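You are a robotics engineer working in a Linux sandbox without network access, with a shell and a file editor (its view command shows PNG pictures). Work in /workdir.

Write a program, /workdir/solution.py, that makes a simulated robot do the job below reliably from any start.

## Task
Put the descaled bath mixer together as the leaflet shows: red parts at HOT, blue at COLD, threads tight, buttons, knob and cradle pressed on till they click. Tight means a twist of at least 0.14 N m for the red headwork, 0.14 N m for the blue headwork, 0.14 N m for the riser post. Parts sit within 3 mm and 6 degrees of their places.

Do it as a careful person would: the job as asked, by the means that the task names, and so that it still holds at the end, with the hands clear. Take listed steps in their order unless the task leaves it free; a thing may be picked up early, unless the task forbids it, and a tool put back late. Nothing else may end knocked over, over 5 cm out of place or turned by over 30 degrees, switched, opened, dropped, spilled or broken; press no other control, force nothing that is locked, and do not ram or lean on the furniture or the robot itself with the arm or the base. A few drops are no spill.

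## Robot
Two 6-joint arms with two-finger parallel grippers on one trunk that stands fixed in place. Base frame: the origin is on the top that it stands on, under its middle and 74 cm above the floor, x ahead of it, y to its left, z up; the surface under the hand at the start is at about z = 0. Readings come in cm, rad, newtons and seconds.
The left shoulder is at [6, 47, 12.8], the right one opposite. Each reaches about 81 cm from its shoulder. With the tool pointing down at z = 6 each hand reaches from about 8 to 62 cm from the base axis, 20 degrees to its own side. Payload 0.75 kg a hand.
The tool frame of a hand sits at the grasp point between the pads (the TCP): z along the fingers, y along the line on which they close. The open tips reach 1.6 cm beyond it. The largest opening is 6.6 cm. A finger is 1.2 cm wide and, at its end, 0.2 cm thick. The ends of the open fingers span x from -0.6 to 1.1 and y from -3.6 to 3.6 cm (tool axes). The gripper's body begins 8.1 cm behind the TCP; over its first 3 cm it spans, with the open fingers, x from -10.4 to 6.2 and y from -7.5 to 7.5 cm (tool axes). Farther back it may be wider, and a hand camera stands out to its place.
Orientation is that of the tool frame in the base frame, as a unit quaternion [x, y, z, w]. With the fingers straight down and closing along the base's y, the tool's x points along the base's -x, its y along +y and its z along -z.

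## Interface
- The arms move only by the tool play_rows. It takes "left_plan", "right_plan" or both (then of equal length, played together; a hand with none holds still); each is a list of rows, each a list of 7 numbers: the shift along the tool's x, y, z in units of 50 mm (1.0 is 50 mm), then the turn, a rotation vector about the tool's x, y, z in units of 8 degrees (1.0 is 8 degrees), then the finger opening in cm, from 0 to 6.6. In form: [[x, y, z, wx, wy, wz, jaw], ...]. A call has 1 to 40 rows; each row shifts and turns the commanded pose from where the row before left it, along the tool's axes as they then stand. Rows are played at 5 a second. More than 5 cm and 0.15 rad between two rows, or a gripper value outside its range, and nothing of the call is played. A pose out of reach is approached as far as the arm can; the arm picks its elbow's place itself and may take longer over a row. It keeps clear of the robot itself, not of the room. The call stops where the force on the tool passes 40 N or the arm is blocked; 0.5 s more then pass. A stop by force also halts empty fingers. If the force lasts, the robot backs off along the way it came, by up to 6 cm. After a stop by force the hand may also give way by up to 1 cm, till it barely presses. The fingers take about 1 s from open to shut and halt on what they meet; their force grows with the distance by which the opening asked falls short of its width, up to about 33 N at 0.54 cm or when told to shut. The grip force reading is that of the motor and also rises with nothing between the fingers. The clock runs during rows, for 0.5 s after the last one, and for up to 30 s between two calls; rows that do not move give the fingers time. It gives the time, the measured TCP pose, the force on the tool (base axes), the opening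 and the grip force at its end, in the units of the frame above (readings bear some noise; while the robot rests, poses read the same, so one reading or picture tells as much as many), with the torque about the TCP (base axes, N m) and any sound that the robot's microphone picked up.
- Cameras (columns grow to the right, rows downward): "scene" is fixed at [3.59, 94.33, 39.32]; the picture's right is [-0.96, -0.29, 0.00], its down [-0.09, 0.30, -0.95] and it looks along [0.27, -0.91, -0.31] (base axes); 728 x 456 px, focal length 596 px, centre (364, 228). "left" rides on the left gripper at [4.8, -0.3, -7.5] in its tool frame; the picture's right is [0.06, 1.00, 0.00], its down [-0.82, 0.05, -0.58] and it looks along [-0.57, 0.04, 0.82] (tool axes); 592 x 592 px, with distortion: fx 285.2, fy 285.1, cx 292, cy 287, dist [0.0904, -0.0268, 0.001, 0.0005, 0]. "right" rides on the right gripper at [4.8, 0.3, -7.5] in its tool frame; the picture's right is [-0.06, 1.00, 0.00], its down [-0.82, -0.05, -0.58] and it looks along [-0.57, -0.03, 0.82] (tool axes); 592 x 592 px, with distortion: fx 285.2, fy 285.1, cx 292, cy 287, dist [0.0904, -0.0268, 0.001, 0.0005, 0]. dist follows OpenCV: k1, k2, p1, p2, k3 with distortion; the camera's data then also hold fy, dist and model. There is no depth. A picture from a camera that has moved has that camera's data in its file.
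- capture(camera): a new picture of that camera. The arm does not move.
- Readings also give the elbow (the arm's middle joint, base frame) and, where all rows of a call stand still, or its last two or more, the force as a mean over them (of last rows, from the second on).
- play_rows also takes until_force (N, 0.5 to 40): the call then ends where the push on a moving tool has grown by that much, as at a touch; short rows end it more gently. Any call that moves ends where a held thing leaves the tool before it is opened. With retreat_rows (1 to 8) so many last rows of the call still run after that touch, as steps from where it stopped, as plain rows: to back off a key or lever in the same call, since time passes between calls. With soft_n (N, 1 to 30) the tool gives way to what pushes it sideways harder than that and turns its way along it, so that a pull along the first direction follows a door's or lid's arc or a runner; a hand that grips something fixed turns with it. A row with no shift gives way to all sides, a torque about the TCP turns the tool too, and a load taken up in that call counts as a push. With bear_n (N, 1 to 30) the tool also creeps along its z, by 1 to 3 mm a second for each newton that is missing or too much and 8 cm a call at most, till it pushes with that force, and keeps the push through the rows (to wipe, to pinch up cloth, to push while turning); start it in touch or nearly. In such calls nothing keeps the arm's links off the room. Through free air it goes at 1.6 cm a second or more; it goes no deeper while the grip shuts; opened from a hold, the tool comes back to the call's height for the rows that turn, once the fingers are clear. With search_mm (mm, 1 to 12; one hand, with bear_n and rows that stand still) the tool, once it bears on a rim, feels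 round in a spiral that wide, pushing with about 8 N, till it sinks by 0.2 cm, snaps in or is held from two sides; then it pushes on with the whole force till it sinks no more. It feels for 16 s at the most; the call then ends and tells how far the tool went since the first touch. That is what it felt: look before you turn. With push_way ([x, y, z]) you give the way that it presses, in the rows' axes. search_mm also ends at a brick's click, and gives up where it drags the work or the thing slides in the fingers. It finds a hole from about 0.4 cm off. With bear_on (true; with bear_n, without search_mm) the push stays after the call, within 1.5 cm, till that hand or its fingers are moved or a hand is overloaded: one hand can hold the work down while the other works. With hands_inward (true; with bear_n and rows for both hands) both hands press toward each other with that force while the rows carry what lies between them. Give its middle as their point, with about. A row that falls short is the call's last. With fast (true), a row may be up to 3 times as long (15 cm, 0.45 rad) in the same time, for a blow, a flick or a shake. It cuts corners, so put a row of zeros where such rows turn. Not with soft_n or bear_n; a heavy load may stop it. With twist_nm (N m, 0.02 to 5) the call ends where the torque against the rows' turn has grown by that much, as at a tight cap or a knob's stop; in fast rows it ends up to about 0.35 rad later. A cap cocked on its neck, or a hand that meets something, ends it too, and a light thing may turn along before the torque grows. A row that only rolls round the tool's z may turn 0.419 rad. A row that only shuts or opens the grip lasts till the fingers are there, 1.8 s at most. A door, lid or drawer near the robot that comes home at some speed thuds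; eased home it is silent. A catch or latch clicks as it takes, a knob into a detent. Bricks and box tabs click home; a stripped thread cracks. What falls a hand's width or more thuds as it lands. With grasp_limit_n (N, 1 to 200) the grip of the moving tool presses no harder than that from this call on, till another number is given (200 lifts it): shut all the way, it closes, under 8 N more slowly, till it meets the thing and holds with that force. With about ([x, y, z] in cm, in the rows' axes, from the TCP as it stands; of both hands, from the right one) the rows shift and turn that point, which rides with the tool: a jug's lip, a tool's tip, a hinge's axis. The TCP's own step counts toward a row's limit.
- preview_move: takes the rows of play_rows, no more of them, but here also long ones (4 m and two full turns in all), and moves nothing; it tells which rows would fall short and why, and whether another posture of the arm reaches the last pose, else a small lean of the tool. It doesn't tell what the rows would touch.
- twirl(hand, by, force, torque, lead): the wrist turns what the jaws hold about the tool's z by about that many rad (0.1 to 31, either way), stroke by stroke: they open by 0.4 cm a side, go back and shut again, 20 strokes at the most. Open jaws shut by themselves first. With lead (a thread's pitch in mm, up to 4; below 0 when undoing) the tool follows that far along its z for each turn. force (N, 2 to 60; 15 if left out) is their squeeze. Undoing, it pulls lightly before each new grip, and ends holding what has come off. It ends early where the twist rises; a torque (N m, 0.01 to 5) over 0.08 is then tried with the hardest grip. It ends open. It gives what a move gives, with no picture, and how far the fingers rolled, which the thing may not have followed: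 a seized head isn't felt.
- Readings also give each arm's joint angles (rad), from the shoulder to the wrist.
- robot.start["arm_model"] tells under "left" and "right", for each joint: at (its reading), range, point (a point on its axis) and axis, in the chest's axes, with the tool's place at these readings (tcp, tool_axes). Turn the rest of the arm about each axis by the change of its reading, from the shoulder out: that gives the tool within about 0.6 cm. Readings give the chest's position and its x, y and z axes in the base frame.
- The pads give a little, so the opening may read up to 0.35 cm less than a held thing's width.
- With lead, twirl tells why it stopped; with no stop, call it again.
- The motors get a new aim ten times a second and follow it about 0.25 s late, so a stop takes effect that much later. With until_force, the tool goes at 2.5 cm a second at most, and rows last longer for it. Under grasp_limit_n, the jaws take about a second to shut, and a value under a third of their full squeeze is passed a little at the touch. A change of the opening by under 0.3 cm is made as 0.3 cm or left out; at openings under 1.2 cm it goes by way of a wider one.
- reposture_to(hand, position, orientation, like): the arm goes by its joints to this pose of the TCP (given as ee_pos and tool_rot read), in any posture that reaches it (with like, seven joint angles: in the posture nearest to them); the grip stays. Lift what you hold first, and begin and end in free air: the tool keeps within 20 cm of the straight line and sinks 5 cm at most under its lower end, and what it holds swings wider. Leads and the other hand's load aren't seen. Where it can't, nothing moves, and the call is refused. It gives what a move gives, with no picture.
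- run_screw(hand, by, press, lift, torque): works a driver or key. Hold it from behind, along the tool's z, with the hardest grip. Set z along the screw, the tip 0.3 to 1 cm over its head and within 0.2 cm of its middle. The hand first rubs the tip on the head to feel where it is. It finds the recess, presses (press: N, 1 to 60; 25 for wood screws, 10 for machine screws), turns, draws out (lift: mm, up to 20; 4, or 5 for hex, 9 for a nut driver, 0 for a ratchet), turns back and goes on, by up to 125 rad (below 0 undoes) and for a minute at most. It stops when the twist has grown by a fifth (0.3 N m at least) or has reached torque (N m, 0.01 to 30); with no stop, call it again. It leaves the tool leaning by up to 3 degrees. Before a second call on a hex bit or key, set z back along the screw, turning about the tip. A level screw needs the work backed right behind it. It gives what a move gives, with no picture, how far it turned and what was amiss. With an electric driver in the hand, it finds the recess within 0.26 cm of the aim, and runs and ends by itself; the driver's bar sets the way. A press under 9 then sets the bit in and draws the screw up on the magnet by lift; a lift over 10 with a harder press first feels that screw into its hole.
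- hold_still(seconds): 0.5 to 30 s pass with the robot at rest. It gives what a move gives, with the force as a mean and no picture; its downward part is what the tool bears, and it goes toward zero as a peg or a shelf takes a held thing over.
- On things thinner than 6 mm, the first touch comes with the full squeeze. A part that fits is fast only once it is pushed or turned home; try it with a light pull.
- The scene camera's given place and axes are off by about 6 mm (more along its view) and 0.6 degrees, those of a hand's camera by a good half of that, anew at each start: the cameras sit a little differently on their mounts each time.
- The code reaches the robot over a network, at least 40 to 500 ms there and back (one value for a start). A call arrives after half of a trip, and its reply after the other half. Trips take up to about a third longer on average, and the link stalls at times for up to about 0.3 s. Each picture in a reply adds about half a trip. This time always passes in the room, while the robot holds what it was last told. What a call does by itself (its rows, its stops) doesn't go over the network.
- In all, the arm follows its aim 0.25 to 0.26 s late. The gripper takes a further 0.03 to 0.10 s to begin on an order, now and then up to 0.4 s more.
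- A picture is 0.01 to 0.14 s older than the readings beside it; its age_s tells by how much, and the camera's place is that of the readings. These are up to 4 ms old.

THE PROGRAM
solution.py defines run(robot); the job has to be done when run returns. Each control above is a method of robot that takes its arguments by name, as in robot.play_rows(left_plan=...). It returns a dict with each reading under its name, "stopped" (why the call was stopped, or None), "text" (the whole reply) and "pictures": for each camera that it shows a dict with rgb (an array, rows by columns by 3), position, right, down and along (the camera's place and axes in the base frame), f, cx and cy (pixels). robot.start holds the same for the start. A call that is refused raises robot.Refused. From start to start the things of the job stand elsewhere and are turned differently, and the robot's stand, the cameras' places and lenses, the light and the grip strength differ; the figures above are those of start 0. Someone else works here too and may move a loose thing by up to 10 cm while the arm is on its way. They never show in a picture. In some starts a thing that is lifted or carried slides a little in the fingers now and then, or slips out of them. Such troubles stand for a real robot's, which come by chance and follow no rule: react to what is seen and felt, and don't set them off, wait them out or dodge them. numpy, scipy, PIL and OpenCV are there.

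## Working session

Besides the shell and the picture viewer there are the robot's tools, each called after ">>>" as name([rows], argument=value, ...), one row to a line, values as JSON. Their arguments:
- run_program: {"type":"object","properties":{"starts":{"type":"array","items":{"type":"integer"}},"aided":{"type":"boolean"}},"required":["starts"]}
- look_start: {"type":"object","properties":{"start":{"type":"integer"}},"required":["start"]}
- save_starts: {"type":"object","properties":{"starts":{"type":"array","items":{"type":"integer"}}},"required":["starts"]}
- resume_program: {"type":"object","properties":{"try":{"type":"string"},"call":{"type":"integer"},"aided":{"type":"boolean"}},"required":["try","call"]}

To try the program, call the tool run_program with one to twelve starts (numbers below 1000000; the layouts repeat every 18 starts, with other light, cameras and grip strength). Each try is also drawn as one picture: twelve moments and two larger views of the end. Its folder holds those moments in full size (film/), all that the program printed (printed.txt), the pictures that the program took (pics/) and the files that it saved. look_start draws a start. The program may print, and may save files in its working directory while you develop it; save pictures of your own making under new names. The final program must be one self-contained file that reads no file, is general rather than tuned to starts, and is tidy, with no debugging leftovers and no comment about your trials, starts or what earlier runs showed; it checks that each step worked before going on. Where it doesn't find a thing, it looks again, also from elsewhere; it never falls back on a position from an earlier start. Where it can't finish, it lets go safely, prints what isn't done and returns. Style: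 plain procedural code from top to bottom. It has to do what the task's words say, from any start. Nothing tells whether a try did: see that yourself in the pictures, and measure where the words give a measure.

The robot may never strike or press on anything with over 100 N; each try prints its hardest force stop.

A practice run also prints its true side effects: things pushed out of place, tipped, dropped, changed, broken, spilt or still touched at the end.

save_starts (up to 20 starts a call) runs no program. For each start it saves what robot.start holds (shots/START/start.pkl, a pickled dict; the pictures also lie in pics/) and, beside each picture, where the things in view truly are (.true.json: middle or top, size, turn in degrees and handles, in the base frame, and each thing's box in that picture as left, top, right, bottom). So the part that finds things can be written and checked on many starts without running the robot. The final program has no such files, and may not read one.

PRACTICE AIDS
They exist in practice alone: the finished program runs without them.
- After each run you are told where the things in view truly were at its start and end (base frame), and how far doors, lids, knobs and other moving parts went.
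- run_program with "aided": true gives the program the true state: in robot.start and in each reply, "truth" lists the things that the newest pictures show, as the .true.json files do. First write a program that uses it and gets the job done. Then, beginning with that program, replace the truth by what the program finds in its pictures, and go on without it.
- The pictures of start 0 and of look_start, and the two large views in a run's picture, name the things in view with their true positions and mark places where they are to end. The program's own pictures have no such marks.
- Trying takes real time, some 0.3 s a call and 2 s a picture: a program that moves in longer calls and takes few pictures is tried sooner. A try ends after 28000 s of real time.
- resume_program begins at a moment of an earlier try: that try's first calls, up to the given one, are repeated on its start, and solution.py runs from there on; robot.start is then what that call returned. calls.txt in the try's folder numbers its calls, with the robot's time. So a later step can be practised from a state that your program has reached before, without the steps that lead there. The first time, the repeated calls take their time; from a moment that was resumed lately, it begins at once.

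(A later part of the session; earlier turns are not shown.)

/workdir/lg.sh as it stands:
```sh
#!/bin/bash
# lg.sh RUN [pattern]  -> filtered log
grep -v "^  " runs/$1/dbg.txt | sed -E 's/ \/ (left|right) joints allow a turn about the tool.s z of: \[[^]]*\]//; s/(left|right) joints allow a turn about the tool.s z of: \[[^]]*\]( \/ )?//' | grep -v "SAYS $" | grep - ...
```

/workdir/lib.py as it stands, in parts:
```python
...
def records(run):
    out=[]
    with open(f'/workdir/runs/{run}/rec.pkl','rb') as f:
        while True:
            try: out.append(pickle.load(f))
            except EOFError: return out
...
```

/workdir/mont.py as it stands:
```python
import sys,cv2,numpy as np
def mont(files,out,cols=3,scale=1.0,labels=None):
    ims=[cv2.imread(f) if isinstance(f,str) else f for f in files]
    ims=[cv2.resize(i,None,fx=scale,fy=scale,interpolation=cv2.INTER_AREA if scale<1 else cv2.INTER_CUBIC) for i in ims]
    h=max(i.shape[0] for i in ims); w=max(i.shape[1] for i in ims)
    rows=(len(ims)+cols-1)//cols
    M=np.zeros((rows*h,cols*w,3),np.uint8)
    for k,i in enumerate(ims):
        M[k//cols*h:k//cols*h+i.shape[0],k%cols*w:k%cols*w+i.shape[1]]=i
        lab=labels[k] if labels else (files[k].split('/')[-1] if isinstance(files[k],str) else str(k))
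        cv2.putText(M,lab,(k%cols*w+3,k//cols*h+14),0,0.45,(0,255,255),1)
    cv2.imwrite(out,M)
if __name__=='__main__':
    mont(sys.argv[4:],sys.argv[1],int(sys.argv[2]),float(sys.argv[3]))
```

```bash
cd /workdir && for s in 19 20 22 24 25 44 28 15 16 17; do echo == $s; ./lg.sh 013_start$s "PLAN|SETBACK|HEARD|FOUND|stopped st.*(force|block)|blocked|missing|END" 130 | awk '/cradle is not/{c++} c<2' | grep -v "PLAN.*direct" | sed -E 's/ mixer \[.*//'; done
```

```text
== 19
[38 79s] missing []
[53 137s] TRUE blocked at 1.75 piston [0.1  0.02 8.8 ] tilt 1 yaw -39
[118 303s] TRUE blocked at 0.20 red headwork [-8.99 -0.31  8.5 ] tilt 0 yaw -89
[124 310s] TRUE blocked at 0.29 red headwork [-9.05 -0.09  8.3 ] tilt 0 yaw -88
[134 323s] SETBACK the mixer is not where it was
[143 346s] FOUND
[290 667s] PLAN handle 1.96 handle relay right (0, 0, 0) [ 29.04 -21.35   1.8 ]
[314 732s] FOUND handle [13.99 -0.35  1.05] 0.991 0.674
[371 840s] HEARD snap
[388 873s] HEARD snap
[407 911s] HEARD snap
[518 1159s] HEARD snap
[542 1212s] END wall 3296 cpu 133
== 20
[38 65s] missing []
[128 265s] TRUE blocked at 1.69 jumper [-8.97 -0.31  8.4 ] tilt 5 yaw -125
[133 268s] TRUE blocked at 1.63 jumper [-8.93 -0.22  8.3 ] tilt 5 yaw -126
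[144 280s] PLAN jumper 5.64 jumper relay left (2, 0.35, 60) [10.36 22.82  0.96]
[167 354s] FOUND jumper [13.96 -0.44  1.51] 0.422 0.769
[407 769s] HEARD snap
[426 801s] TRUE blocked at 0.76 red button [-9.02  0.12 14.3 ] tilt 0 yaw -60
[432 807s] HEARD snap
[450 839s] TRUE blocked at 0.76 blue button [ 9.   -0.07 14.4 ] tilt 2 yaw 110
[456 845s] HEARD snap
[547 1009s] SETBACK the cradle is not where it was
[595 1126s] FOUND cradle [26.22 -2.18 20.19] 1.24 0.379
[671 1318s] PLAN cradle inf
[671 1318s] SETBACK there is no way to take the cradle
[675 1355s] FOUND cradle [48.74 -7.59  1.54] 17.8 0.427
[675 1355s] PLAN cradle inf
[675 1355s] SETBACK there is no way to take the cradle
[679 1369s] FOUND cradle [49.08 -7.68  0.91] 19.1 0.423
[679 1369s] PLAN cradle inf
[679 1369s] SETBACK there is no way to take the cradle
[683 1383s] FOUND cradle [49.03 -7.71  1.13] 20.7 0.434
[683 1383s] PLAN cradle inf
[683 1383s] SETBACK there is no way to take the cradle
[687 1397s] FOUND cradle [49.05 -7.68  1.01] 19.1 0.42
[687 1397s] PLAN cradle inf
[687 1397s] SETBACK there is no way to take the cradle
[691 1411s] FOUND cradle [49.04 -7.7   1.05] 20.1 0.427
[691 1411s] PLAN cradle inf
[691 1411s] SETBACK there is no way to take the cradle
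[695 1425s] FOUND cradle [49.03 -7.61  1.17] 20.9 0.422
[695 1425s] PLAN cradle inf
[695 1425s] SETBACK there is no way to take the cradle
[699 1438s] FOUND cradle [49.02 -7.69  1.08] 19.8 0.425
[699 1438s] PLAN cradle inf
[699 1438s] SETBACK there is no way to take the cradle
[741 1537s] FOUND cradle [48.77 -7.88  1.79] 19.6 0.418
[818 1758s] END wall 4236 cpu 332
== 22
[38 70s] missing []
[89 190s] TRUE blocked at 0.74 jumper [9.07 0.18 7.7 ] tilt 1 yaw -112
[341 633s] TRUE blocked at 1.21 shroud [9.05 0.02 9.75] tilt 2 yaw 101
[352 645s] PLAN handle 1.94 handle relay right (0, 0, 0) [ 36.17 -35.23   1.8 ]
[377 703s] FOUND handle [13.96 -0.01  1.17] 0.962 0.501
[459 839s] HEARD snap
[476 870s] HEARD snap
[507 932s] HEARD snap
[527 966s] TRUE blocked at 0.55 riser [-0.26  0.12  9.35] tilt 1 yaw 33
[587 1074s] PLAN cradle 1.83 cradle relay right (0, 0, 0) [ 42.29 -31.77   3.03]
[610 1124s] FOUND cradle [14.2  -0.04  2.27] 0.323 0.64
[625 1154s] TRUE blocked at 0.98 cradle [ 0.03  0.05 18.7 ] tilt 1 yaw 0
[639 1173s] SETBACK the cradle is not where it was
[648 1192s] FOUND cradle [35.77  2.72 20.09] 0.679 0.562
== 24
[38 66s] missing []
[76 156s] PLAN jumper 10.6 jumper relay left (2, 0.35, -80) [22.46 39.35  0.94]
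[101 233s] FOUND jumper [19.44 10.04  1.65] 0.567 0.767
[319 642s] TRUE blocked at 3.21 handle [-8.91 -0.02 14.8 ] tilt 1 yaw 0
[325 647s] TRUE blocked at 2.79 handle [-8.98  0.11 14.3 ] tilt 1 yaw 0
[331 653s] TRUE blocked at 2.80 handle [-9.03 -0.09 14.3 ] tilt 1 yaw 0
[390 739s] HEARD snap
[407 765s] HEARD snap
[436 816s] HEARD snap
[520 961s] TRUE blocked at 1.09 cradle [-0.13 -0.09 18.8 ] tilt 1 yaw 0
[539 988s] HEARD snap
[563 1035s] END wall 2785 cpu 127
== 25
[38 65s] missing []
[54 121s] TRUE blocked at 1.77 piston [0.04 0.12 8.8 ] tilt 179 yaw 52
[143 287s] SETBACK stopped in row 3 (left hand): the held thing left the tool; the commanded pose is now the measured one
[269 504s] PLAN handle 2.02 handle relay right (0, 0, 0) [ 34.47 -35.37   1.8 ]
[294 559s] FOUND handle [14.07  0.26  1.23] 1.26 0.659
[296 564s] SETBACK the handle is not where it was
[304 577s] FOUND handle [11.9  -4.5   1.24] 0.713 0.654
[364 681s] HEARD snap
[382 712s] TRUE blocked at 0.62 red button [-8.87 -0.04 14.3 ] tilt 5 yaw 131
[388 716s] TRUE blocked at 0.88 red button [-9.03  0.28 14.5 ] tilt 1 yaw 132
[394 722s] HEARD snap
[413 758s] HEARD snap
[494 899s] TRUE blocked at 0.90 cradle [ 0.02  0.02 18.7 ] tilt 1 yaw 0
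[507 918s] SETBACK the cradle is not where it was
[552 1022s] FOUND cradle [ 52.73 -18.73   1.26] 88.8 0.423
[552 1022s] PLAN cradle 21.7 cradle relay right (1, 0.35, 100) [ 52.73 -18.73   1.26]
[559 1065s] SETBACK the fingers did not shut on the part
[608 1184s] FOUND cradle [ 52.9  -18.6    0.75] 96.5 0.414
[684 1374s] PLAN cradle inf
[684 1374s] SETBACK there is no way to take the cradle
[730 1509s] FOUND cradle [ 51.64 -19.12   0.92] 32.6 0.339
[807 1721s] END wall 4043 cpu 281
== 44
[38 69s] missing []
[126 263s] TRUE blocked at 1.72 jumper [ 9.05 -0.12  8.2 ] tilt 5 yaw -34
[207 403s] stopped stopped in row 5 (left hand): the force on the tool passed its limit at 40 N (the readings are from after the s
[207 403s] SETBACK stopped in row 5 (left hand): the force on the tool passed its limit at 40 N (the readings are from after the s
[208 405s] REPLAN 0.953 True
[329 636s] SETBACK stopped in row 7 (left hand): the held thing left the tool; the commanded pose is now the measured one
[338 651s] FOUND shroud [31.94 18.84  1.59] 1.16 0.612
[436 834s] HEARD snap
[453 860s] TRUE blocked at 0.71 red button [-8.92  0.14 14.3 ] tilt 2 yaw -97
[460 868s] HEARD snap
[478 896s] TRUE blocked at 0.57 blue button [ 9.15 -0.09 14.2 ] tilt 8 yaw 29
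[483 902s] HEARD snap
[557 1039s] PLAN cradle 1.23 cradle relay right (0, 0, 0) [ 26.74 -28.75   3.03]
[580 1084s] FOUND cradle [14.09 -3.98  2.42] 0.351 0.67
[608 1137s] HEARD snap
[650 1215s] END wall 3126 cpu 116
== 28
[38 76s] missing []
[77 177s] PLAN jumper 14.3 jumper relay left (3, 0.35, -70) [ 9.25 33.41  0.93]
[101 253s] FOUND jumper [14.36 -0.4   0.94] 99.1 0.725
[101 253s] PLAN jumper 4.76 jumper relay right (0, 0.35, -80) [14.36 -0.4   0.92]
[125 340s] FOUND jumper [13.76 -0.37  1.65] 0.475 0.672
[179 455s] stopped stopped in row 2 (left hand): the force on the tool passed its limit at 40 N (the readings are from after the s
[179 455s] SETBACK stopped in row 2 (left hand): the force on the tool passed its limit at 40 N (the readings are from after the s
[180 457s] REPLAN 0.949 True
[252 604s] TRUE blocked at 0.27 blue headwork [9.12 0.43 8.5 ] tilt 0 yaw -89
[262 616s] SETBACK the mixer is not where it was
[271 638s] FOUND
[356 840s] PLAN handle 1.93 handle relay right (0, 0, 0) [ 29.1  -32.25   1.8 ]
[379 890s] FOUND handle [13.91 -0.12  1.05] 0.673 0.647
[437 1008s] TRUE blocked at 0.87 knob [ 0.07 -5.53  9.1 ] tilt 1 yaw 84
[445 1019s] HEARD snap
[465 1054s] HEARD snap
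[483 1088s] TRUE blocked at 0.61 blue button [ 9.07  0.24 14.4 ] tilt 2 yaw -22
[522 1166s] HEARD snap
[528 1182s] SETBACK the riser is not where it was
[536 1199s] FOUND riser [ 36.54 -20.39   6.32] 0.215 0.577
[602 1338s] PLAN cradle 1.47 cradle relay right (0, 0, 0) [ 37.85 -31.81   3.03]
[626 1398s] FOUND cradle [13.89  0.2   2.08] 0.152 0.514
[654 1454s] HEARD snap
[678 1505s] END wall 3821 cpu 307
== 15
[38 74s] missing []
[77 173s] PLAN jumper 4.87 jumper relay left (2, 0.35, 60) [24.75 27.49  0.93]
[100 252s] FOUND jumper [14.54  0.16  1.54] 1.53 0.696
[137 321s] TRUE blocked at 0.16 red headwork [-9.    0.07  8.3 ] tilt 0 yaw -127
[146 332s] SETBACK the mixer is not where it was
[155 357s] FOUND
[387 766s] PLAN handle 2.49 handle relay right (0, 0, 0) [ 25.17 -20.99   1.8 ]
[395 791s] SETBACK stopped in row 6 (right hand): the held thing left the tool; the commanded pose is now the measured one
[404 808s] FOUND handle [ 21.09 -11.53   0.95] 0.529 0.554
[465 932s] TRUE blocked at 0.89 knob [ 0.04 -5.51  9.1 ] tilt 1 yaw 155
[471 938s] TRUE blocked at 1.13 knob [-0.24 -5.74  9.3 ] tilt 1 yaw 154
[490 975s] HEARD snap
[509 1010s] TRUE blocked at 0.76 red button [-8.91  0.18 14.4 ] tilt 3 yaw -176
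[515 1016s] TRUE blocked at 0.70 red button [-8.89 -0.02 14.4 ] tilt 2 yaw -177
[521 1022s] TRUE blocked at 0.71 red button [-9.1   0.06 14.4 ] tilt 3 yaw -177
[527 1029s] HEARD snap
[557 1094s] HEARD snap
[664 1285s] SETBACK the cradle is not where it was
[673 1304s] FOUND cradle [37.8  -3.38 20.07] 0.386 0.583
== 16
[38 66s] missing []
[74 158s] TRUE blocked at 2.01 piston [-0.33 -0.04  9.  ] tilt 4 yaw -84
[80 162s] TRUE blocked at 1.80 piston [-0.05 -0.08  8.8 ] tilt 1 yaw -84
[86 167s] TRUE blocked at 1.78 piston [-0.03  0.06  8.8 ] tilt 1 yaw -85
[111 198s] TRUE blocked at 2.00 piston [-0.28 -0.26  9.  ] tilt 0 yaw -80
[185 339s] SETBACK something is in the fingers' way
[265 478s] stopped stopped in row 1 (left hand): the force on the tool passed its limit at 40 N (the readings are from after the s
[265 478s] SETBACK stopped in row 1 (left hand): the force on the tool passed its limit at 40 N (the readings are from after the s
[338 623s] SETBACK stopped in row 5 (left hand): the held thing left the tool; the commanded pose is now the measured one
[347 638s] FOUND shroud [29.13 35.12  2.36] 0.432 0.52
[369 682s] PLAN handle 2.5 handle relay right (0, 0, 0) [ 31.56 -30.94   1.8 ]
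[393 740s] FOUND handle [14.24 -0.23  0.93] 1.74 0.55
[410 770s] TRUE blocked at 2.33 handle [-9.14  0.08 13.6 ] tilt 9 yaw -90
[417 777s] TRUE blocked at 1.45 handle [-9.01  0.06 12.9 ] tilt 4 yaw -90
[467 854s] HEARD snap
[485 881s] HEARD snap
[504 910s] TRUE blocked at 0.74 blue button [ 8.92  0.22 14.4 ] tilt 2 yaw 83
[511 916s] TRUE blocked at 0.68 blue button [ 8.82  0.03 14.3 ] tilt 4 yaw 83
[518 922s] TRUE blocked at 0.84 blue button [ 8.5   0.29 14.5 ] tilt 5 yaw 84
[525 929s] TRUE blocked at 0.86 blue button [ 8.6  -0.01 14.5 ] tilt 3 yaw 83
[542 958s] HEARD snap
[637 1117s] HEARD snap
[646 1134s] SETBACK something is in the fingers' way
[669 1169s] END wall 3245 cpu 126
== 17
[38 72s] missing []
[56 139s] TRUE blocked at 1.70 piston [0.03 0.1  8.8 ] tilt 178 yaw 81
[103 230s] TRUE blocked at 1.14 jumper [9.13 0.03 7.9 ] tilt 1 yaw 173
[120 264s] SETBACK stopped in row 5 (left hand): the held thing left the tool; the commanded pose is now the measured one
[130 287s] FOUND red headwork [41.31 40.86  2.05] 107 0.718
[198 431s] SETBACK stopped in row 5 (left hand): the held thing left the tool; the commanded pose is now the measured one
[207 449s] FOUND blue headwork [42.18 22.79  2.23] 101 0.696
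[227 519s] SETBACK the mixer is not where it was
[238 543s] FOUND
[325 715s] PLAN handle 1.96 handle relay right (0, 0, 0) [ 30.64 -31.07   1.8 ]
[333 736s] SETBACK stopped in row 5 (right hand): the held thing left the tool; the commanded pose is now the measured one
[342 751s] FOUND handle [ 30.1  -31.5    1.85] 1.59 0.665
[342 751s] PLAN handle 1.96 handle relay right (0, 0, 0) [ 32.3  -21.34   1.8 ]
[365 800s] FOUND handle [13.97 -0.21  1.21] 1.43 0.646
[379 822s] TRUE blocked at 2.68 handle [-8.88  0.17 14.3 ] tilt 2 yaw 0
[410 870s] TRUE blocked at 2.05 handle [ 8.94  0.14 13.6 ] tilt 10 yaw 89
[438 916s] HEARD snap
[458 948s] TRUE blocked at 0.65 red button [-8.77  0.36 14.3 ] tilt 14 yaw -3
[465 957s] HEARD snap
[485 991s] TRUE blocked at 0.76 blue button [ 9.03  0.03 14.3 ] tilt 3 yaw 124
[491 998s] HEARD snap
[500 1021s] SETBACK something is in the fingers' way
[503 1030s] SETBACK the riser is not where it was
[511 1044s] FOUND riser [ 38.86 -22.31   6.16] 0.181 0.464
[582 1186s] PLAN cradle 3.53 cradle relay right (0, 0, 0) [ 38.87 -33.81   3.03]
[590 1207s] SETBACK stopped in row 5 (right hand): the held thing left the tool; the commanded pose is now the measured one
[599 1226s] FOUND cradle [ 38.83 -33.81   3.08] 0.172 0.665
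[599 1226s] PLAN cradle 3.55 cradle relay right (0, 0, 0) [ 38.85 -33.82   3.03]
[621 1274s] FOUND cradle [13.78 -0.1   2.15] 0.844 0.653
[637 1311s] TRUE blocked at 1.10 cradle [ 0.02  0.   18.7 ] tilt 1 yaw -1
[644 1318s] TRUE blocked at 1.20 cradle [-0.1  -0.39 18.9 ] tilt 1 yaw 0
[659 1344s] SETBACK the cradle is not where it was
[704 1461s] FOUND cradle [40.05  3.7  20.19] 2.65 0.403
[780 1656s] PLAN cradle inf
[780 1656s] SETBACK there is no way to take the cradle
[822 1786s] FOUND cradle [52.87 -4.07  1.25] 13.8 0.409
[899 2022s] END wall 4536 cpu 306
```

```bash
cd /workdir && for s in 19 20 22 24 25 44 28 15 16 17; do echo == $s; ./lg.sh 013_start$s "twist|rolled False" 170 | sed -E 's/, /,/g; s/rolled False ([^ ]*) \[[^]]*\]/R \1/; s/\[[^]]*\]$//' ; done
```

```text
== 19
[169 415s] R 2.51 2.54 -0.161 0 
[180 429s] twist 0.458 2.54 [17,17,20,29,26,26,28,28,30,47,48] 
[232 563s] R 2.48 2.54 -0.146 0 
[243 577s] twist 0.426 2.54 [16,18,23,27,27,27,26,31,28,48,61] 
[460 1046s] R 3.11 1.3 -0.18 0 
[467 1059s] R 0.0225 3.48 -0.137 0 
[484 1081s] twist -1.82 3.41 [22,21,24,27,26,28,29,26,31,17,24,16,22,31,29,41,44] 
== 20
[232 487s] R 2.66 2.52 -0.131 0 
[243 498s] twist 0.618 2.55 [20,17,21,26,25,29,29,28,29,43,56] 
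[293 596s] R 3.13 2.52 -0.177 0 
[304 607s] twist 1.08 2.55 [19,20,20,24,22,26,25,27,31,57,64] 
[504 942s] R 3.08 1.29 -0.0801 0 
[511 953s] R 0.0464 3.42 -0.24 0 
[519 961s] twist -2.11 3.42 [2,22,25,28,25,25,36,44] 
== 22
[146 315s] R 2.52 2.52 -0.189 0 
[156 325s] twist 0.425 2.55 [19,18,22,24,25,28,29,27,56,63] 
[197 409s] R 0.932 2.55 -0.0362 0 
[225 439s] twist -0.457 2.52 [7,3,8,3,4,5,9,10,10,6,12,6,8,6,8,11,10,8,3,3,7,12,11,11,4,9,7,7] 
[231 449s] R 0.868 2.52 -0.0543 0 
[259 478s] twist -0.53 2.48 [3,6,10,8,5,7,12,7,13,12,12,10,10,7,14,17,18,19,15,10,14,10,12,11,17,9,9,12] 
[279 535s] R 0.494 1.89 -0.0182 0 
[279 535s] twist -1.86 1.89 [] 
[285 543s] R 0.123 2.55 -0.0898 0 
[298 557s] twist -1.84 2.55 [12,15,21,24,22,32,29,28,29,29,30,35,35] 
[564 1046s] R 2.93 1.29 -0.128 0 
[571 1058s] R 0.0307 3.39 -0.159 0 
[582 1069s] twist -2.01 3.39 [20,22,21,24,28,25,25,26,31,38,46] 
== 24
[186 419s] R 3.29 2.53 -0.158 0 
[197 430s] twist 1.24 2.54 [7,18,22,22,22,27,24,23,25,51,43] 
[248 537s] R 3.28 2.53 -0.189 0 
[259 547s] twist 1.25 2.54 [14,20,20,22,24,27,28,28,29,41,46] 
[484 913s] R 3 1.3 -0.0725 0 
[491 924s] R 0.0554 3.46 -0.223 0 
[499 932s] twist -2.11 3.47 [20,25,28,28,28,29,48,51] 
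== 25
[153 301s] R 2.7 2.52 -0.219 0 
[162 309s] twist 0.575 2.52 [21,19,23,25,25,24,30,36,36] 
[212 418s] R 3.18 2.52 -0.203 0 
[221 426s] twist 1.05 2.54 [19,25,28,29,31,25,30,45,46] 
[461 855s] R 3.3 1.3 -0.115 0 
[468 866s] R 0.14 3.43 -0.0969 0 
[474 872s] twist -2.07 3.46 [26,25,28,24,40,55] 
== 44
[248 490s] R 3 2.54 -0.236 0 
[257 499s] twist 0.876 2.54 [20,21,21,22,27,25,24,48,52] 
[308 604s] R 3.06 2.54 -0.19 0 
[317 614s] twist 0.939 2.54 [24,23,25,26,32,27,28,38,45] 
[532 1008s] R 3.05 1.32 -0.169 0 
[539 1020s] R 0.0634 3.4 -0.159 0 
[552 1034s] twist -1.94 3.4 [19,23,18,22,22,25,26,26,26,34,32,47,47] 
== 28
[221 554s] R 2.68 2.52 -0.191 0 
[231 566s] twist 0.608 2.55 [17,20,26,22,19,23,21,28,43,46] 
[298 737s] R 3.37 2.52 -0.16 0 
[309 750s] twist 1.32 2.55 [15,20,22,23,23,29,26,30,28,49,62] 
[580 1308s] R 3.01 1.3 -0.194 0 
[587 1321s] R 0.0373 3.4 -0.207 0 
[597 1332s] twist -2.04 3.4 [19,23,21,26,27,26,27,33,41,43] 
== 15
[182 429s] R 0.0552 2.54 -0.0445 0 
[210 461s] twist -1.35 2.54 [7,8,8,10,13,14,9,8,10,8,7,9,9,10,13,5,6,14,11,12,10,12,9,17,9,13,16,14] 
[216 470s] R 0.201 2.54 -0.0553 0 
[244 502s] twist -1.19 2.54 [12,8,11,15,16,17,20,17,17,12,20,15,18,20,12,15,13,16,14,15,17,17,16,15,12,15,14,17] 
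[250 511s] R 0.617 2.54 -0.173 0 
[260 523s] twist -1.47 2.54 [2,23,27,28,27,28,32,32,50,56] 
[312 642s] R 2.89 2.54 -0.206 0 
[322 654s] twist 0.8 2.54 [20,17,24,25,23,23,24,30,55,51] 
[335 675s] R 0.0214 2.55 -0.125 0 
[338 678s] twist -2.31 2.55 [24,51,51] 
[606 1197s] R 3.02 1.3 -0.118 0 
[624 1222s] R 0.313 1.31 -0.206 0 
[631 1232s] R 0.0251 3.41 -0.248 0 
[637 1239s] twist -2.22 3.41 [5,24,25,22,52,56] 
== 16
[232 430s] R 3.41 2.54 -0.23 0 
[241 439s] twist 1.29 2.57 [23,25,29,27,26,31,30,38,39] 
[294 556s] R 3.21 2.54 -0.135 0 
[305 567s] twist 1.16 2.54 [18,18,23,25,26,27,30,29,29,45,49] 
[590 1050s] R 3.43 1.29 -0.0917 0 
[597 1062s] R 0.0229 3.43 -0.282 0 
[604 1068s] twist -2.16 3.43 [21,22,25,26,26,39,45] 
== 17
[176 397s] R 2.83 2.55 -0.153 0 
[186 408s] twist 0.75 2.55 [17,21,21,21,26,24,24,34,49,54] 
[265 619s] R 3.14 2.55 -0.141 0 
[276 632s] twist 1.09 2.55 [17,21,20,22,24,29,26,25,31,46,59] 
[556 1154s] R 2.86 1.29 -0.0521 0 
[563 1165s] R 0.0471 3.47 -0.181 0 
[577 1181s] twist -1.88 3.42 [20,26,6,9,18,22,23,26,23,28,29,29,35,35] 
```

```bash
cd /workdir && r(){ ./lg.sh 013_start$1 "" 170 | awk -v a=$2 -v b=$3 '{n=substr($1,2)+0} n>=a&&n<=b'; }; echo 44; r 44 197 214; echo 28; r 28 172 181; echo 16; r 16 258 268
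```

```text
44
[197 384s] opening 2.92
[200 395s] held [-0.36 -0.07  0.01 -0.06 -0.41 -0.53] [0.69 1.   1.  ]
[200 395s] mixer [ 0.47 -0.9   0.29 -0.43 -0.03  0.07] 0.623
[201 396s] bring 2.55 [ 0.37 -0.8   1.19] [ 1.  -0.3  1.7]
[202 396s] held [-0.07  0.08 -0.01 -0.08 -0.1   0.05] [0.68 1.   1.  ]
[202 396s] mixer [ 0.38  0.48 -0.54 -0.09  0.02  0.14] 0.599
[203 398s] bring 1.98 [-1.32 -0.08 -0.05] [ 0.8 -0.5  1. ]
[204 399s] bring 1.98 [-0.78  0.4  -1.53] [-3.2  3.3 -0.8]
[205 400s] bring 1.18 [ 0.68 -0.66  0.77] [ 0.9 -0.4  0.7]
[206 402s] bring 0.44 [ 0.46 -0.75  1.96] [ 0.9 -0.8  1.3]
[207 403s] stopped stopped in row 5 (left hand): the force on the tool passed its limit at 40 N (the readings are from after the stop); the commanded pose is now the meas
[207 403s] SETBACK stopped in row 5 (left hand): the force on the tool passed its limit at 40 N (the readings are from after the stop); the commanded pose is now the meas
[208 405s] REPLAN 0.953 True
[211 415s] held [ 0.29  0.38  1.34 -0.23 -1.75  1.3 ] [0.62 0.87 1.  ]
[211 415s] mixer [ 0.66  2.7  -0.18  0.58 -0.48 -0.75] 0.588
[212 417s] bring 2.55 [-0.92 -2.63  2.06] [-0.9 -1.1  1.9]
[213 417s] held [ 0.06 -0.09  0.12  0.23  0.16 -0.13] [0.58 0.92 1.  ]
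[213 417s] mixer [-0.1  -0.37  0.01 -0.01  0.04  0.  ] 0.568
[214 418s] bring 1.98 [1.08 0.39 0.63] [-0.9 -0.9  0.6]
28
[172 446s] held [ 0.37  0.25  0.33 -0.83 -0.94  0.25] [0.6  0.89 1.  ]
[172 446s] mixer [ 1.3  -0.3   1.51 -0.54 -0.33  0.21] 0.504
[173 448s] bring 2.55 [-0.58 -0.79  0.25] [-0.2 -1.1  1. ]
[174 448s] held [ 0.18  0.12 -0.2  -0.48  0.12 -0.16] [0.59 0.9  1.  ]
[174 448s] mixer [-0.43 -0.09 -0.02 -0.02 -0.26 -0.31] 0.496
[175 450s] bring 1.98 [ 0.9  -0.48  0.03] [ 0.2 -1.7  0.3]
[176 451s] bring 1.98 [-0.56  1.02 -0.04] [ 0.8 -0.3 -2.6]
[177 452s] bring 1.18 [ 0.16 -1.56  0.13] [-0.1 -1.7  0.7]
[178 454s] bring 0.44 [ 0.16 -1.87 -1.76] [ 0.2 -0.4 -0.1]
[179 455s] stopped stopped in row 2 (left hand): the force on the tool passed its limit at 40 N (the readings are from after the stop); the commanded pose is now the meas
[179 455s] SETBACK stopped in row 2 (left hand): the force on the tool passed its limit at 40 N (the readings are from after the stop); the commanded pose is now the meas
[180 457s] REPLAN 0.949 True
16
[258 470s] held [-0.19  0.05  0.07  0.04 -0.33 -0.09] [0.6 1.  1. ]
[258 470s] mixer [ 0.35 -0.16  0.32  0.19 -0.1  -0.23] 0.499
[259 472s] bring 1.98 [ 0.85 -1.35  1.35] [ 0.3 -2.   0.6]
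[260 473s] bring 1.98 [ 0.26  1.67 -2.07] [ 1.  -2.6  0.2]
[261 474s] bring 1.18 [-0.05  2.85  0.41] [-0.3  2.3  0. ]
[262 475s] bring 0.44 [1.5  0.54 2.64] [-0.7 -1.3  0.6]
[263 477s] bring -0.30 [1.41 1.27 4.32] [ 0.1 -1.6  0.8]
[265 478s] stopped stopped in row 1 (left hand): the force on the tool passed its limit at 40 N (the readings are from after the stop); the commanded pose is now the meas
[265 478s] SETBACK stopped in row 1 (left hand): the force on the tool passed its limit at 40 N (the readings are from after the stop); the commanded pose is now the meas
[266 480s] seat? [-0.2   0.04  0.14] [ 0.75 -0.01]
[266 480s] SCREW right 0.897 5.24
```

```bash
cd /workdir && cat lib.py | head -60; python3 - <<'EOF'
from lib import *
for run,ns in (('013_start44',(205,206,207,208)),('013_start28',(177,178,179,180)),('013_start16',(262,263,264,265,266))):
    for rec in records(run):
        n,name,k,d=rec[:4]
        if n in ns:
            print(run,n,name,len(k.get('left_plan',[])),np.round(np.array(k.get('left_plan',[[0]]))[:,:3].sum(0)*50,1) if 'left_plan' in k else '', d.get('left_ee_pos'),d.get('left_ft_force'),d.get('left_torque'),d.get('left_opening'),d.get('left_joint angles'),d.get('stopped'))
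EOF
```

```text
"""dev: load the src modules into one namespace, plus helpers for old recordings"""
import os
os.environ.setdefault('OMP_NUM_THREADS','1'); os.environ.setdefault('OPENBLAS_NUM_THREADS','1')
import glob,pickle,sys,time
def dbg(*a,**k): pass
for _f in sorted(glob.glob('/workdir/src/p*.py')): exec(compile(open(_f).read(),_f,'exec'))
np.set_printoptions(precision=2,suppress=True,linewidth=170); cv2.setNumThreads(1)
from mont import mont
deg=np.degrees; rad=np.radians
if 'clear_pixels' not in globals():
    def clear_pixels(v):
        m=ARM[v['hand']]['inside'].astype(np.uint8)
        cv2.fillPoly(m,[np.array([[0,235],[205,205],[205,250],[60,592],[0,592]]),np.array([[592,235],[378,205],[378,250],[510,592],[592,592]])],0); return m>0
def load_old(run):
    st=pickle.load(open(f'/workdir/shots/{run.split("start")[1]}/start.pkl','rb')); read_arm_model(st)
    for h in HANDS: read_camera(h,st); ARM[h].pop('mount_seen',None)
    V=[]; prev={}
    for d in pickle.load(open(f'/workdir/runs/{run}/log.pkl','rb')):
        h=d['h']
        if d['kind']=='play':
            q=solve(h,read_pose(h,d))
            if h in prev: ARM[h]['play']=np.clip(ARM[h]['play']+(q-prev[h])/0.004,-1,1)
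            prev[h]=q
        else:
            pic=dict(d['cam'],rgb=cv2.imread(f'/workdir/runs/{run}/'+d['file'])[:,:,::-1].copy())
            v=make_view(h,pic,6.6); v['thing']=d.get('thing'); v['truth']=d.get('truth'); v['name']=run[4:]+' '+d['file'][2:5]; V.append(v)
    return V
def load_cal(run):
    V=load_old(run); cal,cams=pickle.load(open(f'/workdir/runs/{run}/cal.pkl','rb'))
    for h in HANDS: ARM[h]['cal']=cal[h]
    for v,c in zip(V,cams): v['camera']=c
    return V
def records(run):
    out=[]
    with open(f'/workdir/runs/{run}/rec.pkl','rb') as f:
        while True:
            try: out.append(pickle.load(f))
            except EOFError: return out
def stashes(run):
    out=[]
    with open(f'/workdir/runs/{run}/stash.pkl','rb') as f:
        while True:
            try: out.append(pickle.load(f))
            except EOFError: return out
def with_rgb(run,d):
    d=dict(d,pictures={c:dict(p,rgb=cv2.imread(f'/workdir/runs/{run}/'+p['file'])[:,:,::-1].copy()) for c,p in d['pictures'].items()}); return d
def boot(run):
    R=records(run); st=with_rgb(run,R[0][3]); read_arm_model(st)
    for h in HANDS: ARM[h].pop('mount_seen',None); ARM[h].pop('q',None); read_camera(h,st)
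    return R
def load_views(run,tags=None):
    R={r[0]:r for r in boot(run)}; V=[]
    for n,kind,k in stashes(run):
        if kind=='view' and (tags is None or k['tag'] in tags):
            h=k['hand']; ARM[h]['play']=k['play']; v=make_view(h,with_rgb(run,R[n][3])['pictures'][h],k['jaw'])
            v.update(tag=k['tag'],n=n,name=run[4:]+' %d'%n,meta=k); V.append(v)
    return V
def bgr(v): return v['rgb'][:,:,::-1].copy()
import json
def truth(s):
013_start44 205 play_rows 4 [ 7.7 -1.2  4.9] [19.66, 9.54, 10.75] [0.9, -0.4, 0.7] [0.04, -0.01, -0.06] 2.92 [0.794, 0.248, 0.0, 1.986, 1.065, 1.237, -2.124] None
013_start44 206 play_rows 4 [6.  0.6 4.1] [19.65, 9.5, 10.13] [0.9, -0.8, 1.3] [0.07, 0.1, -0.12] 2.92 [0.794, 0.264, 0.0, 1.99, 1.072, 1.232, -2.145] None
013_start44 207 play_rows 5 [ 6.  -0.1  4.1] [19.58, 9.48, 9.59] [-1.0, 1.3, 1.8] [-0.01, -0.12, 0.06] 2.54 [0.796, 0.276, 0.0, 1.995, 1.079, 1.227, -2.159] stopped in row 5 (left hand): the force on the tool passed its limit at 40 N (the readings are from after the stop); the commanded pose is now the measured one
013_start44 208 play_rows 5 [-39.2   1.  -25.9] [19.62, 9.51, 13.09] [-0.6, 0.8, -5.2] [-0.05, -0.08, 0.16] 2.54 [0.796, 0.202, 0.0, 1.957, 1.042, 1.274, -2.037] None
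013_start28 177 play_rows 4 [19.4  1.8 13.6] [30.48, 13.64, 11.41] [-0.1, -1.7, 0.7] [0.09, -0.02, 0.07] 2.9 [1.353, 0.291, 0.0, 1.902, -1.059, 1.281, 2.162] None
013_start28 178 play_rows 4 [ 6.3 -0.4  3.9] [30.47, 13.55, 10.5] [0.2, -0.4, -0.1] [0.08, -0.01, 0.13] 2.9 [1.353, 0.312, 0.0, 1.908, -1.066, 1.269, 2.187] None
013_start28 179 play_rows 3 [5.2 1.2 4. ] [30.5, 13.65, 10.35] [1.7, -4.1, 0.1] [0.11, 0.02, 0.06] 2.9 [1.353, 0.316, 0.0, 1.909, -1.068, 1.271, 2.183] stopped in row 2 (left hand): the force on the tool passed its limit at 40 N (the readings are from after the stop); the commanded pose is now the measured one
013_start28 180 play_rows 5 [-38.7  -2.5 -26.4] [30.26, 13.76, 13.9] [0.0, 1.1, -3.7] [-0.09, 0.03, -0.06] 2.9 [1.356, 0.241, 0.0, 1.874, -1.031, 1.323, 2.079] None
013_start16 262 play_rows 4 [-7.  -1.   4.3] [26.62, -10.27, 10.92] [-0.7, -1.3, 0.6] [0.03, -0.01, 0.15] 2.92 [1.504, 0.688, 0.0, 1.412, -1.522, 0.997, -1.107] None
013_start16 263 play_rows 5 [-7.7  0.9  1.1] [26.6, -10.2, 10.33] [0.1, -1.6, 0.8] [-0.01, 0.03, 0.04] 2.92 [1.504, 0.696, 0.0, 1.417, -1.531, 0.997, -1.087] None
013_start16 264 play_rows 1 [14.6 -3.3 -3.8] [26.58, -10.19, 10.32] [-0.6, -8.8, 0.5] [-0.03, -0.1, 0.07] 2.92 [1.504, 0.696, 0.0, 1.422, -1.541, 0.997, -1.084] None
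013_start16 265 play_rows 2 [0. 0. 0.] [26.66, -10.13, 10.21] [0.1, 0.7, 0.3] [-0.01, -0.04, 0.14] 6.08 [1.503, 0.696, 0.0, 1.424, -1.543, 0.995, -1.082] stopped in row 1 (left hand): the force on the tool passed its limit at 40 N (the readings are from after the stop); the commanded pose is now the measured one
013_start16 266 play_rows 5 [ 53.2   0.8 -15.5] [26.49, -10.09, 14.03] [-0.1, 1.8, -2.6] [-0.03, 0.0, -0.09] 6.59 [1.504, 0.628, 0.0, 1.408, -1.489, 0.998, -1.189] None
```

```bash
cd /workdir && python3 mont.py v/a.png 4 1 runs/013_start19/s0134_mixer.jpg runs/013_start28/s0262_mixer.jpg runs/013_start15/s0146_mixer.jpg runs/013_start17/s0227_mixer.jpg runs/013_start28/s0528_part.jpg runs/013_start17/s0503_part.jpg runs/013_start25/s0296_part.jpg; cat > r.sh <<'EOF'
#!/bin/bash
./lg.sh $1 "" ${4:-150} | awk -v a=$2 -v b=$3 '{n=substr($1,2)+0} n>=a&&n<=b' | sed -E 's/\[ +/[/g; s/ +/ /g'
EOF
chmod +x r.sh; ./r.sh 013_start19 134 134;./r.sh 013_start28 262 262; ./r.sh 013_start15 146 146; ./r.sh 013_start17 227 227; ./r.sh 013_start28 528 528; ./r.sh 013_start17 497 503
```

```text
[134 323s] TRUE seated red headwork [-8.94 -0.01 8.3 ] tilt 0 yaw -89 mixer [30.9, 1.9, 4.6] -80
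[134 323s] mixer [0. 0. 2.14 -0. 0.1 0. ] 0
[134 323s] SETBACK the mixer is not where it was
[262 616s] TRUE seated blue headwork [8.92 0.07 8.3 ] tilt 0 yaw -89 mixer [30.7, 3.5, 4.6] -75
[262 616s] mixer [0. 0. -0.5 0.06 0.07 0. ] 0
[262 616s] SETBACK the mixer is not where it was
[146 332s] TRUE seated red headwork [-9. 0.07 8.3 ] tilt 0 yaw -141 mixer [35.6, -3.4, 4.6] -96
[146 332s] mixer [0. 0. -1.33 -0.2 -0.55 0. ] 0
[146 332s] SETBACK the mixer is not where it was
[227 519s] TRUE seated blue headwork [8.94 0.14 8.3 ] tilt 0 yaw -62 mixer [37.9, 3.7, 4.6] -87
[227 519s] mixer [0. 0. 0.75 0.53 -0.38 0. ] 0
[227 519s] SETBACK the mixer is not where it was
[528 1182s] part riser [1.04 1.01 0.63 0.5 -0.4 -0.28] [0.66 0.4 1. ]
[528 1182s] SETBACK the riser is not where it was
[498 1018s] part blue button [-0.46 -0.52 -0.11 -7.36 1.93 -2.58] [0.65 1. 1. ]
[498 1018s] TRUE take blue button [9.03 0.03 13.6 ] tilt 0 yaw 125 mixer [37.8, 3.7, 4.6] -87
[500 1021s] at part [-0.4 1.65 5.46] [3.7 4.2 0.9]
[500 1021s] SETBACK something is in the fingers' way
[501 1023s] seat? [-0.03 -0.02 0.01] [0.1 -2.48]
[501 1023s] DONE 12 None
[501 1023s] PLAN riser 1.11 riser direct right (0, 0, 30) [38.83 -22.3 6.15]
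[503 1030s] part riser [0.86 0.65 0.01 0.2 -0.09 0.01] [0.76 0.42 1. ]
[503 1030s] SETBACK the riser is not where it was
```

View /workdir/v/a.png

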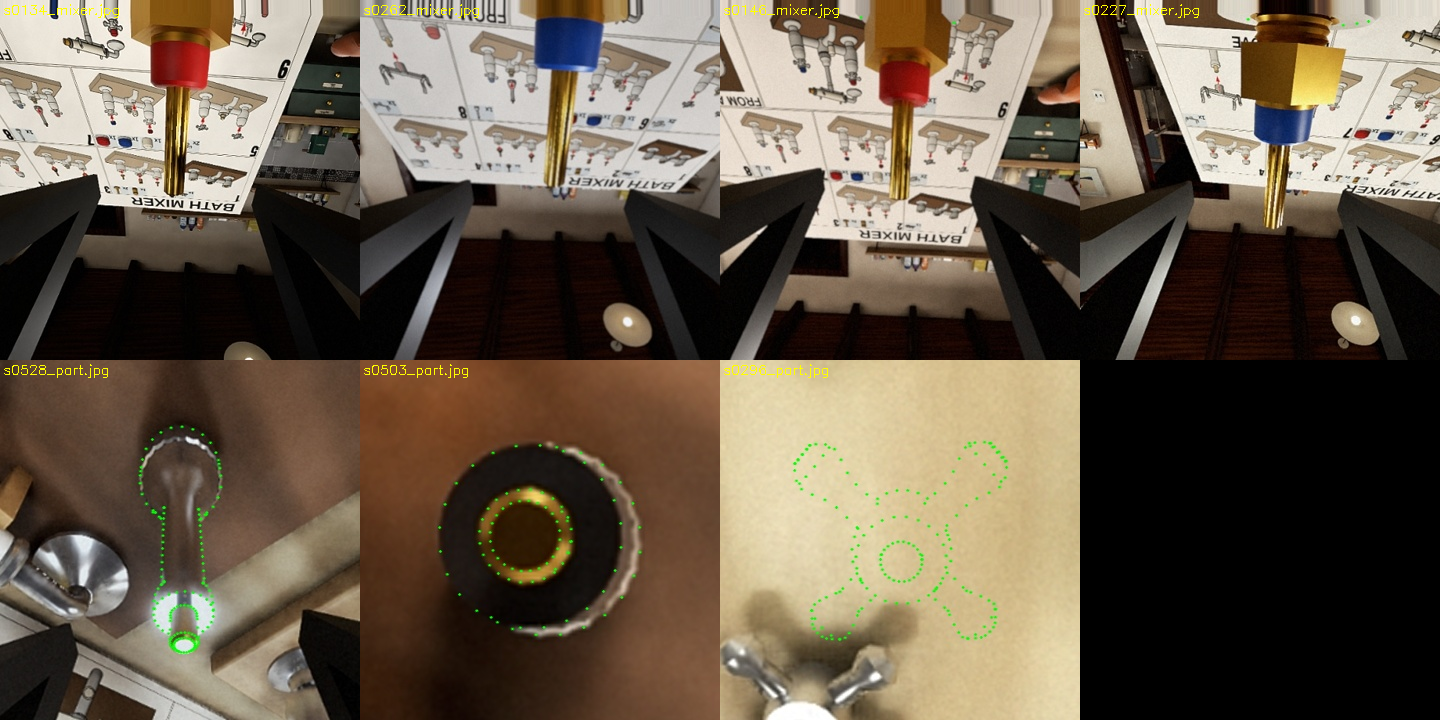

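```bash
cd /workdir && for s in 19 20 22 24 25 44 28 15 16 17; do echo -n "$s: "; ./lg.sh 013_start$s "PLAN (knob|red but|blue but|cradle)|push|HEARD" 130 | awk '/PLAN/{printf " |%s",$4} /push/{printf " %s",$4} /HEARD/{printf " *"}' | cut -c1-150; echo; done; ./r.sh 013_start22 186 300 | grep -v "^\[[0-9]* [0-9]*s\] stopped"; ./r.sh 013_start15 156 216 | grep -v stopped
```

```text
19:  |knob * 12 |red * |blue * 12 |cradle 12 18 16 * 22

20:  |knob 12 * 18 |red * |blue * |cradle 12 18 |cradle |cradle |cradle |cradle |cradle |cradle |cradle |cradle

22:  |knob * 12 |red * |blue * 16 |cradle |cradle 12 18 |cradle 12 18

24:  |knob 12 18 * 16 |red * |blue * 16 |cradle 12 18 16 * 22

25:  |knob 12 * 18 |red * |blue * |cradle 12 18 |cradle |cradle

44:  |knob * 12 |red * 12 |blue * |cradle |cradle 12 18 16 * 22

28:  |knob 12 * 18 |red * 12 |blue 12 18 |blue 12 18 * 16 |cradle |cradle 12 18 16 * 22

15:  |knob 12 18 * 16 |red * |blue * 16 |cradle 12 18 |cradle 12 18

16:  |knob 12 * 18 |red * |blue * 16 |cradle 12 18 16 * 22

17:  |knob * 12 |red * 12 |blue * |blue |cradle |cradle |cradle 12 18 |cradle

[189 390s] stroke [1.81 0.1 2.79] 2.83 -0.191 [4.8 6.2 1.2]
[191 397s] rolled True 5.22 [-1.76 0.86 2.49] 2.52 0.051 0.00852 [3.8 7.4 -3. ]
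[195 406s] stroke [0.67 -3.92 -2.85] 2.52 -0.00954 [1. -0.3 1.1]
[197 409s] rolled False 0.932 [-0.86 -8.26 -3.57] 2.55 -0.0362 0 [0.2 1.5 5.9]
[225 439s] twist -0.457 2.52 [7, 3, 8, 3, 4, 5, 9, 10, 10, 6, 12, 6, 8, 6, 8, 11, 10, 8, 3, 3, 7, 12, 11, 11, 4, 9, 7, 7] [-5.1 -4.1 3.6]
[229 446s] stroke [3.08 -2.71 -8.18] 2.55 0.0397 [-1. -4.2 0.4]
[231 449s] rolled False 0.868 [4.86 -8.56 -8.18] 2.52 -0.0543 0 [3.9 2. 6.3]
[259 478s] twist -0.53 2.48 [3, 6, 10, 8, 5, 7, 12, 7, 13, 12, 12, 10, 10, 7, 14, 17, 18, 19, 15, 10, 14, 10, 12, 11, 17, 9, 9, 12] [-5.2 -6. 7.4]
[263 485s] stroke [2.46 -1.75 -6. ] 2.52 -0.0298 [3.6 2.1 -0.8]
[266 500s] rolled True 5.22 [-1.5 -2.44 -7.12] 2.52 0.0313 0.014 [1.4 1.1 -2. ]
[270 508s] stroke [0.58 -3.42 -7.15] 2.55 -0.0103 [-2.4 -4.7 -0.1]
[273 522s] rolled True 5.23 [-1.08 -1.61 -8.69] 2.52 0.0521 0.00214 [3.1 2.6 2.2]
[277 532s] stroke [5.78 -2.59 -5.4 ] 2.42 0.0309 [6.6 0.9 -0.4]
[279 535s] rolled False 0.494 [9.16 -8.63 -5.22] 1.89 -0.0182 0 [2.5 2.3 3.9]
[279 535s] twist -1.86 1.89 [] [2.5 2.3 3.9]
[283 541s] stroke [1.62 -3.17 -8.94] 2.55 0.0204 [-2.4 -4.7 0.6]
[285 543s] rolled False 0.123 [1.77 -3.65 -8.94] 2.55 -0.0898 0 [1. 1.7 3.4]
[298 557s] twist -1.84 2.55 [12, 15, 21, 24, 22, 32, 29, 28, 29, 29, 30, 35, 35] [1.8 -0.4 8.2]
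[158 377s] TRUE seated red headwork [-9. 0.07 8.3 ] tilt 0 yaw -141 mixer [35.6, -3.4, 4.6] -96
[158 377s] mixer [-1.17 0.66 0.59 -0.4 0.58 -0.15] 0.6
[158 377s] part red headwork [-0.6 -1.39 1.08 0.18 0.12 2.2 ] [0.69 1. 1. ]
[162 383s] stroke [-0. -0.46 1.78] 2.54 0.006 [4.2 -8.8 -0.9]
[164 389s] rolled True 5.24 [-0.96 -0.71 0.54] 2.54 -0.00439 0.00253 [5.4 -8.5 0.9]
[168 397s] stroke [-0.27 -1.01 -2.95] 2.54 0.0124 [-2.3 1.7 2.7]
[170 403s] rolled True 5.23 [-0.02 -0.93 -4.62] 2.54 0.0191 0.00565 [0.9 -1.9 0.4]
[174 412s] stroke [0.03 1.49 2.85] 2.52 -0.00908 [-0.5 -0.2 0.3]
[176 418s] rolled True 5.23 [-3.5 1.53 1.86] 2.52 0.068 0.0103 [-0.4 0.7 -0.4]
[180 427s] stroke [-1.68 -0.94 -7.55] 2.54 0.023 [-9.6 7.6 -0.9]
[182 429s] rolled False 0.0552 [-1.68 -0.94 -7.51] 2.54 -0.0445 0 [2.1 -2.9 2.2]
[210 461s] twist -1.35 2.54 [7, 8, 8, 10, 13, 14, 9, 8, 10, 8, 7, 9, 9, 10, 13, 5, 6, 14, 11, 12, 10, 12, 9, 17, 9, 13, 16, 14] [-0.3 -0.1 0.2]
[214 467s] stroke [-1.11 0.11 -6.99] 2.54 -0.0372 [-2.6 0.6 0. ]
[216 470s] rolled False 0.201 [-1.1 0.13 -7.09] 2.54 -0.0553 0 [-1.7 0.5 -0.9]
```

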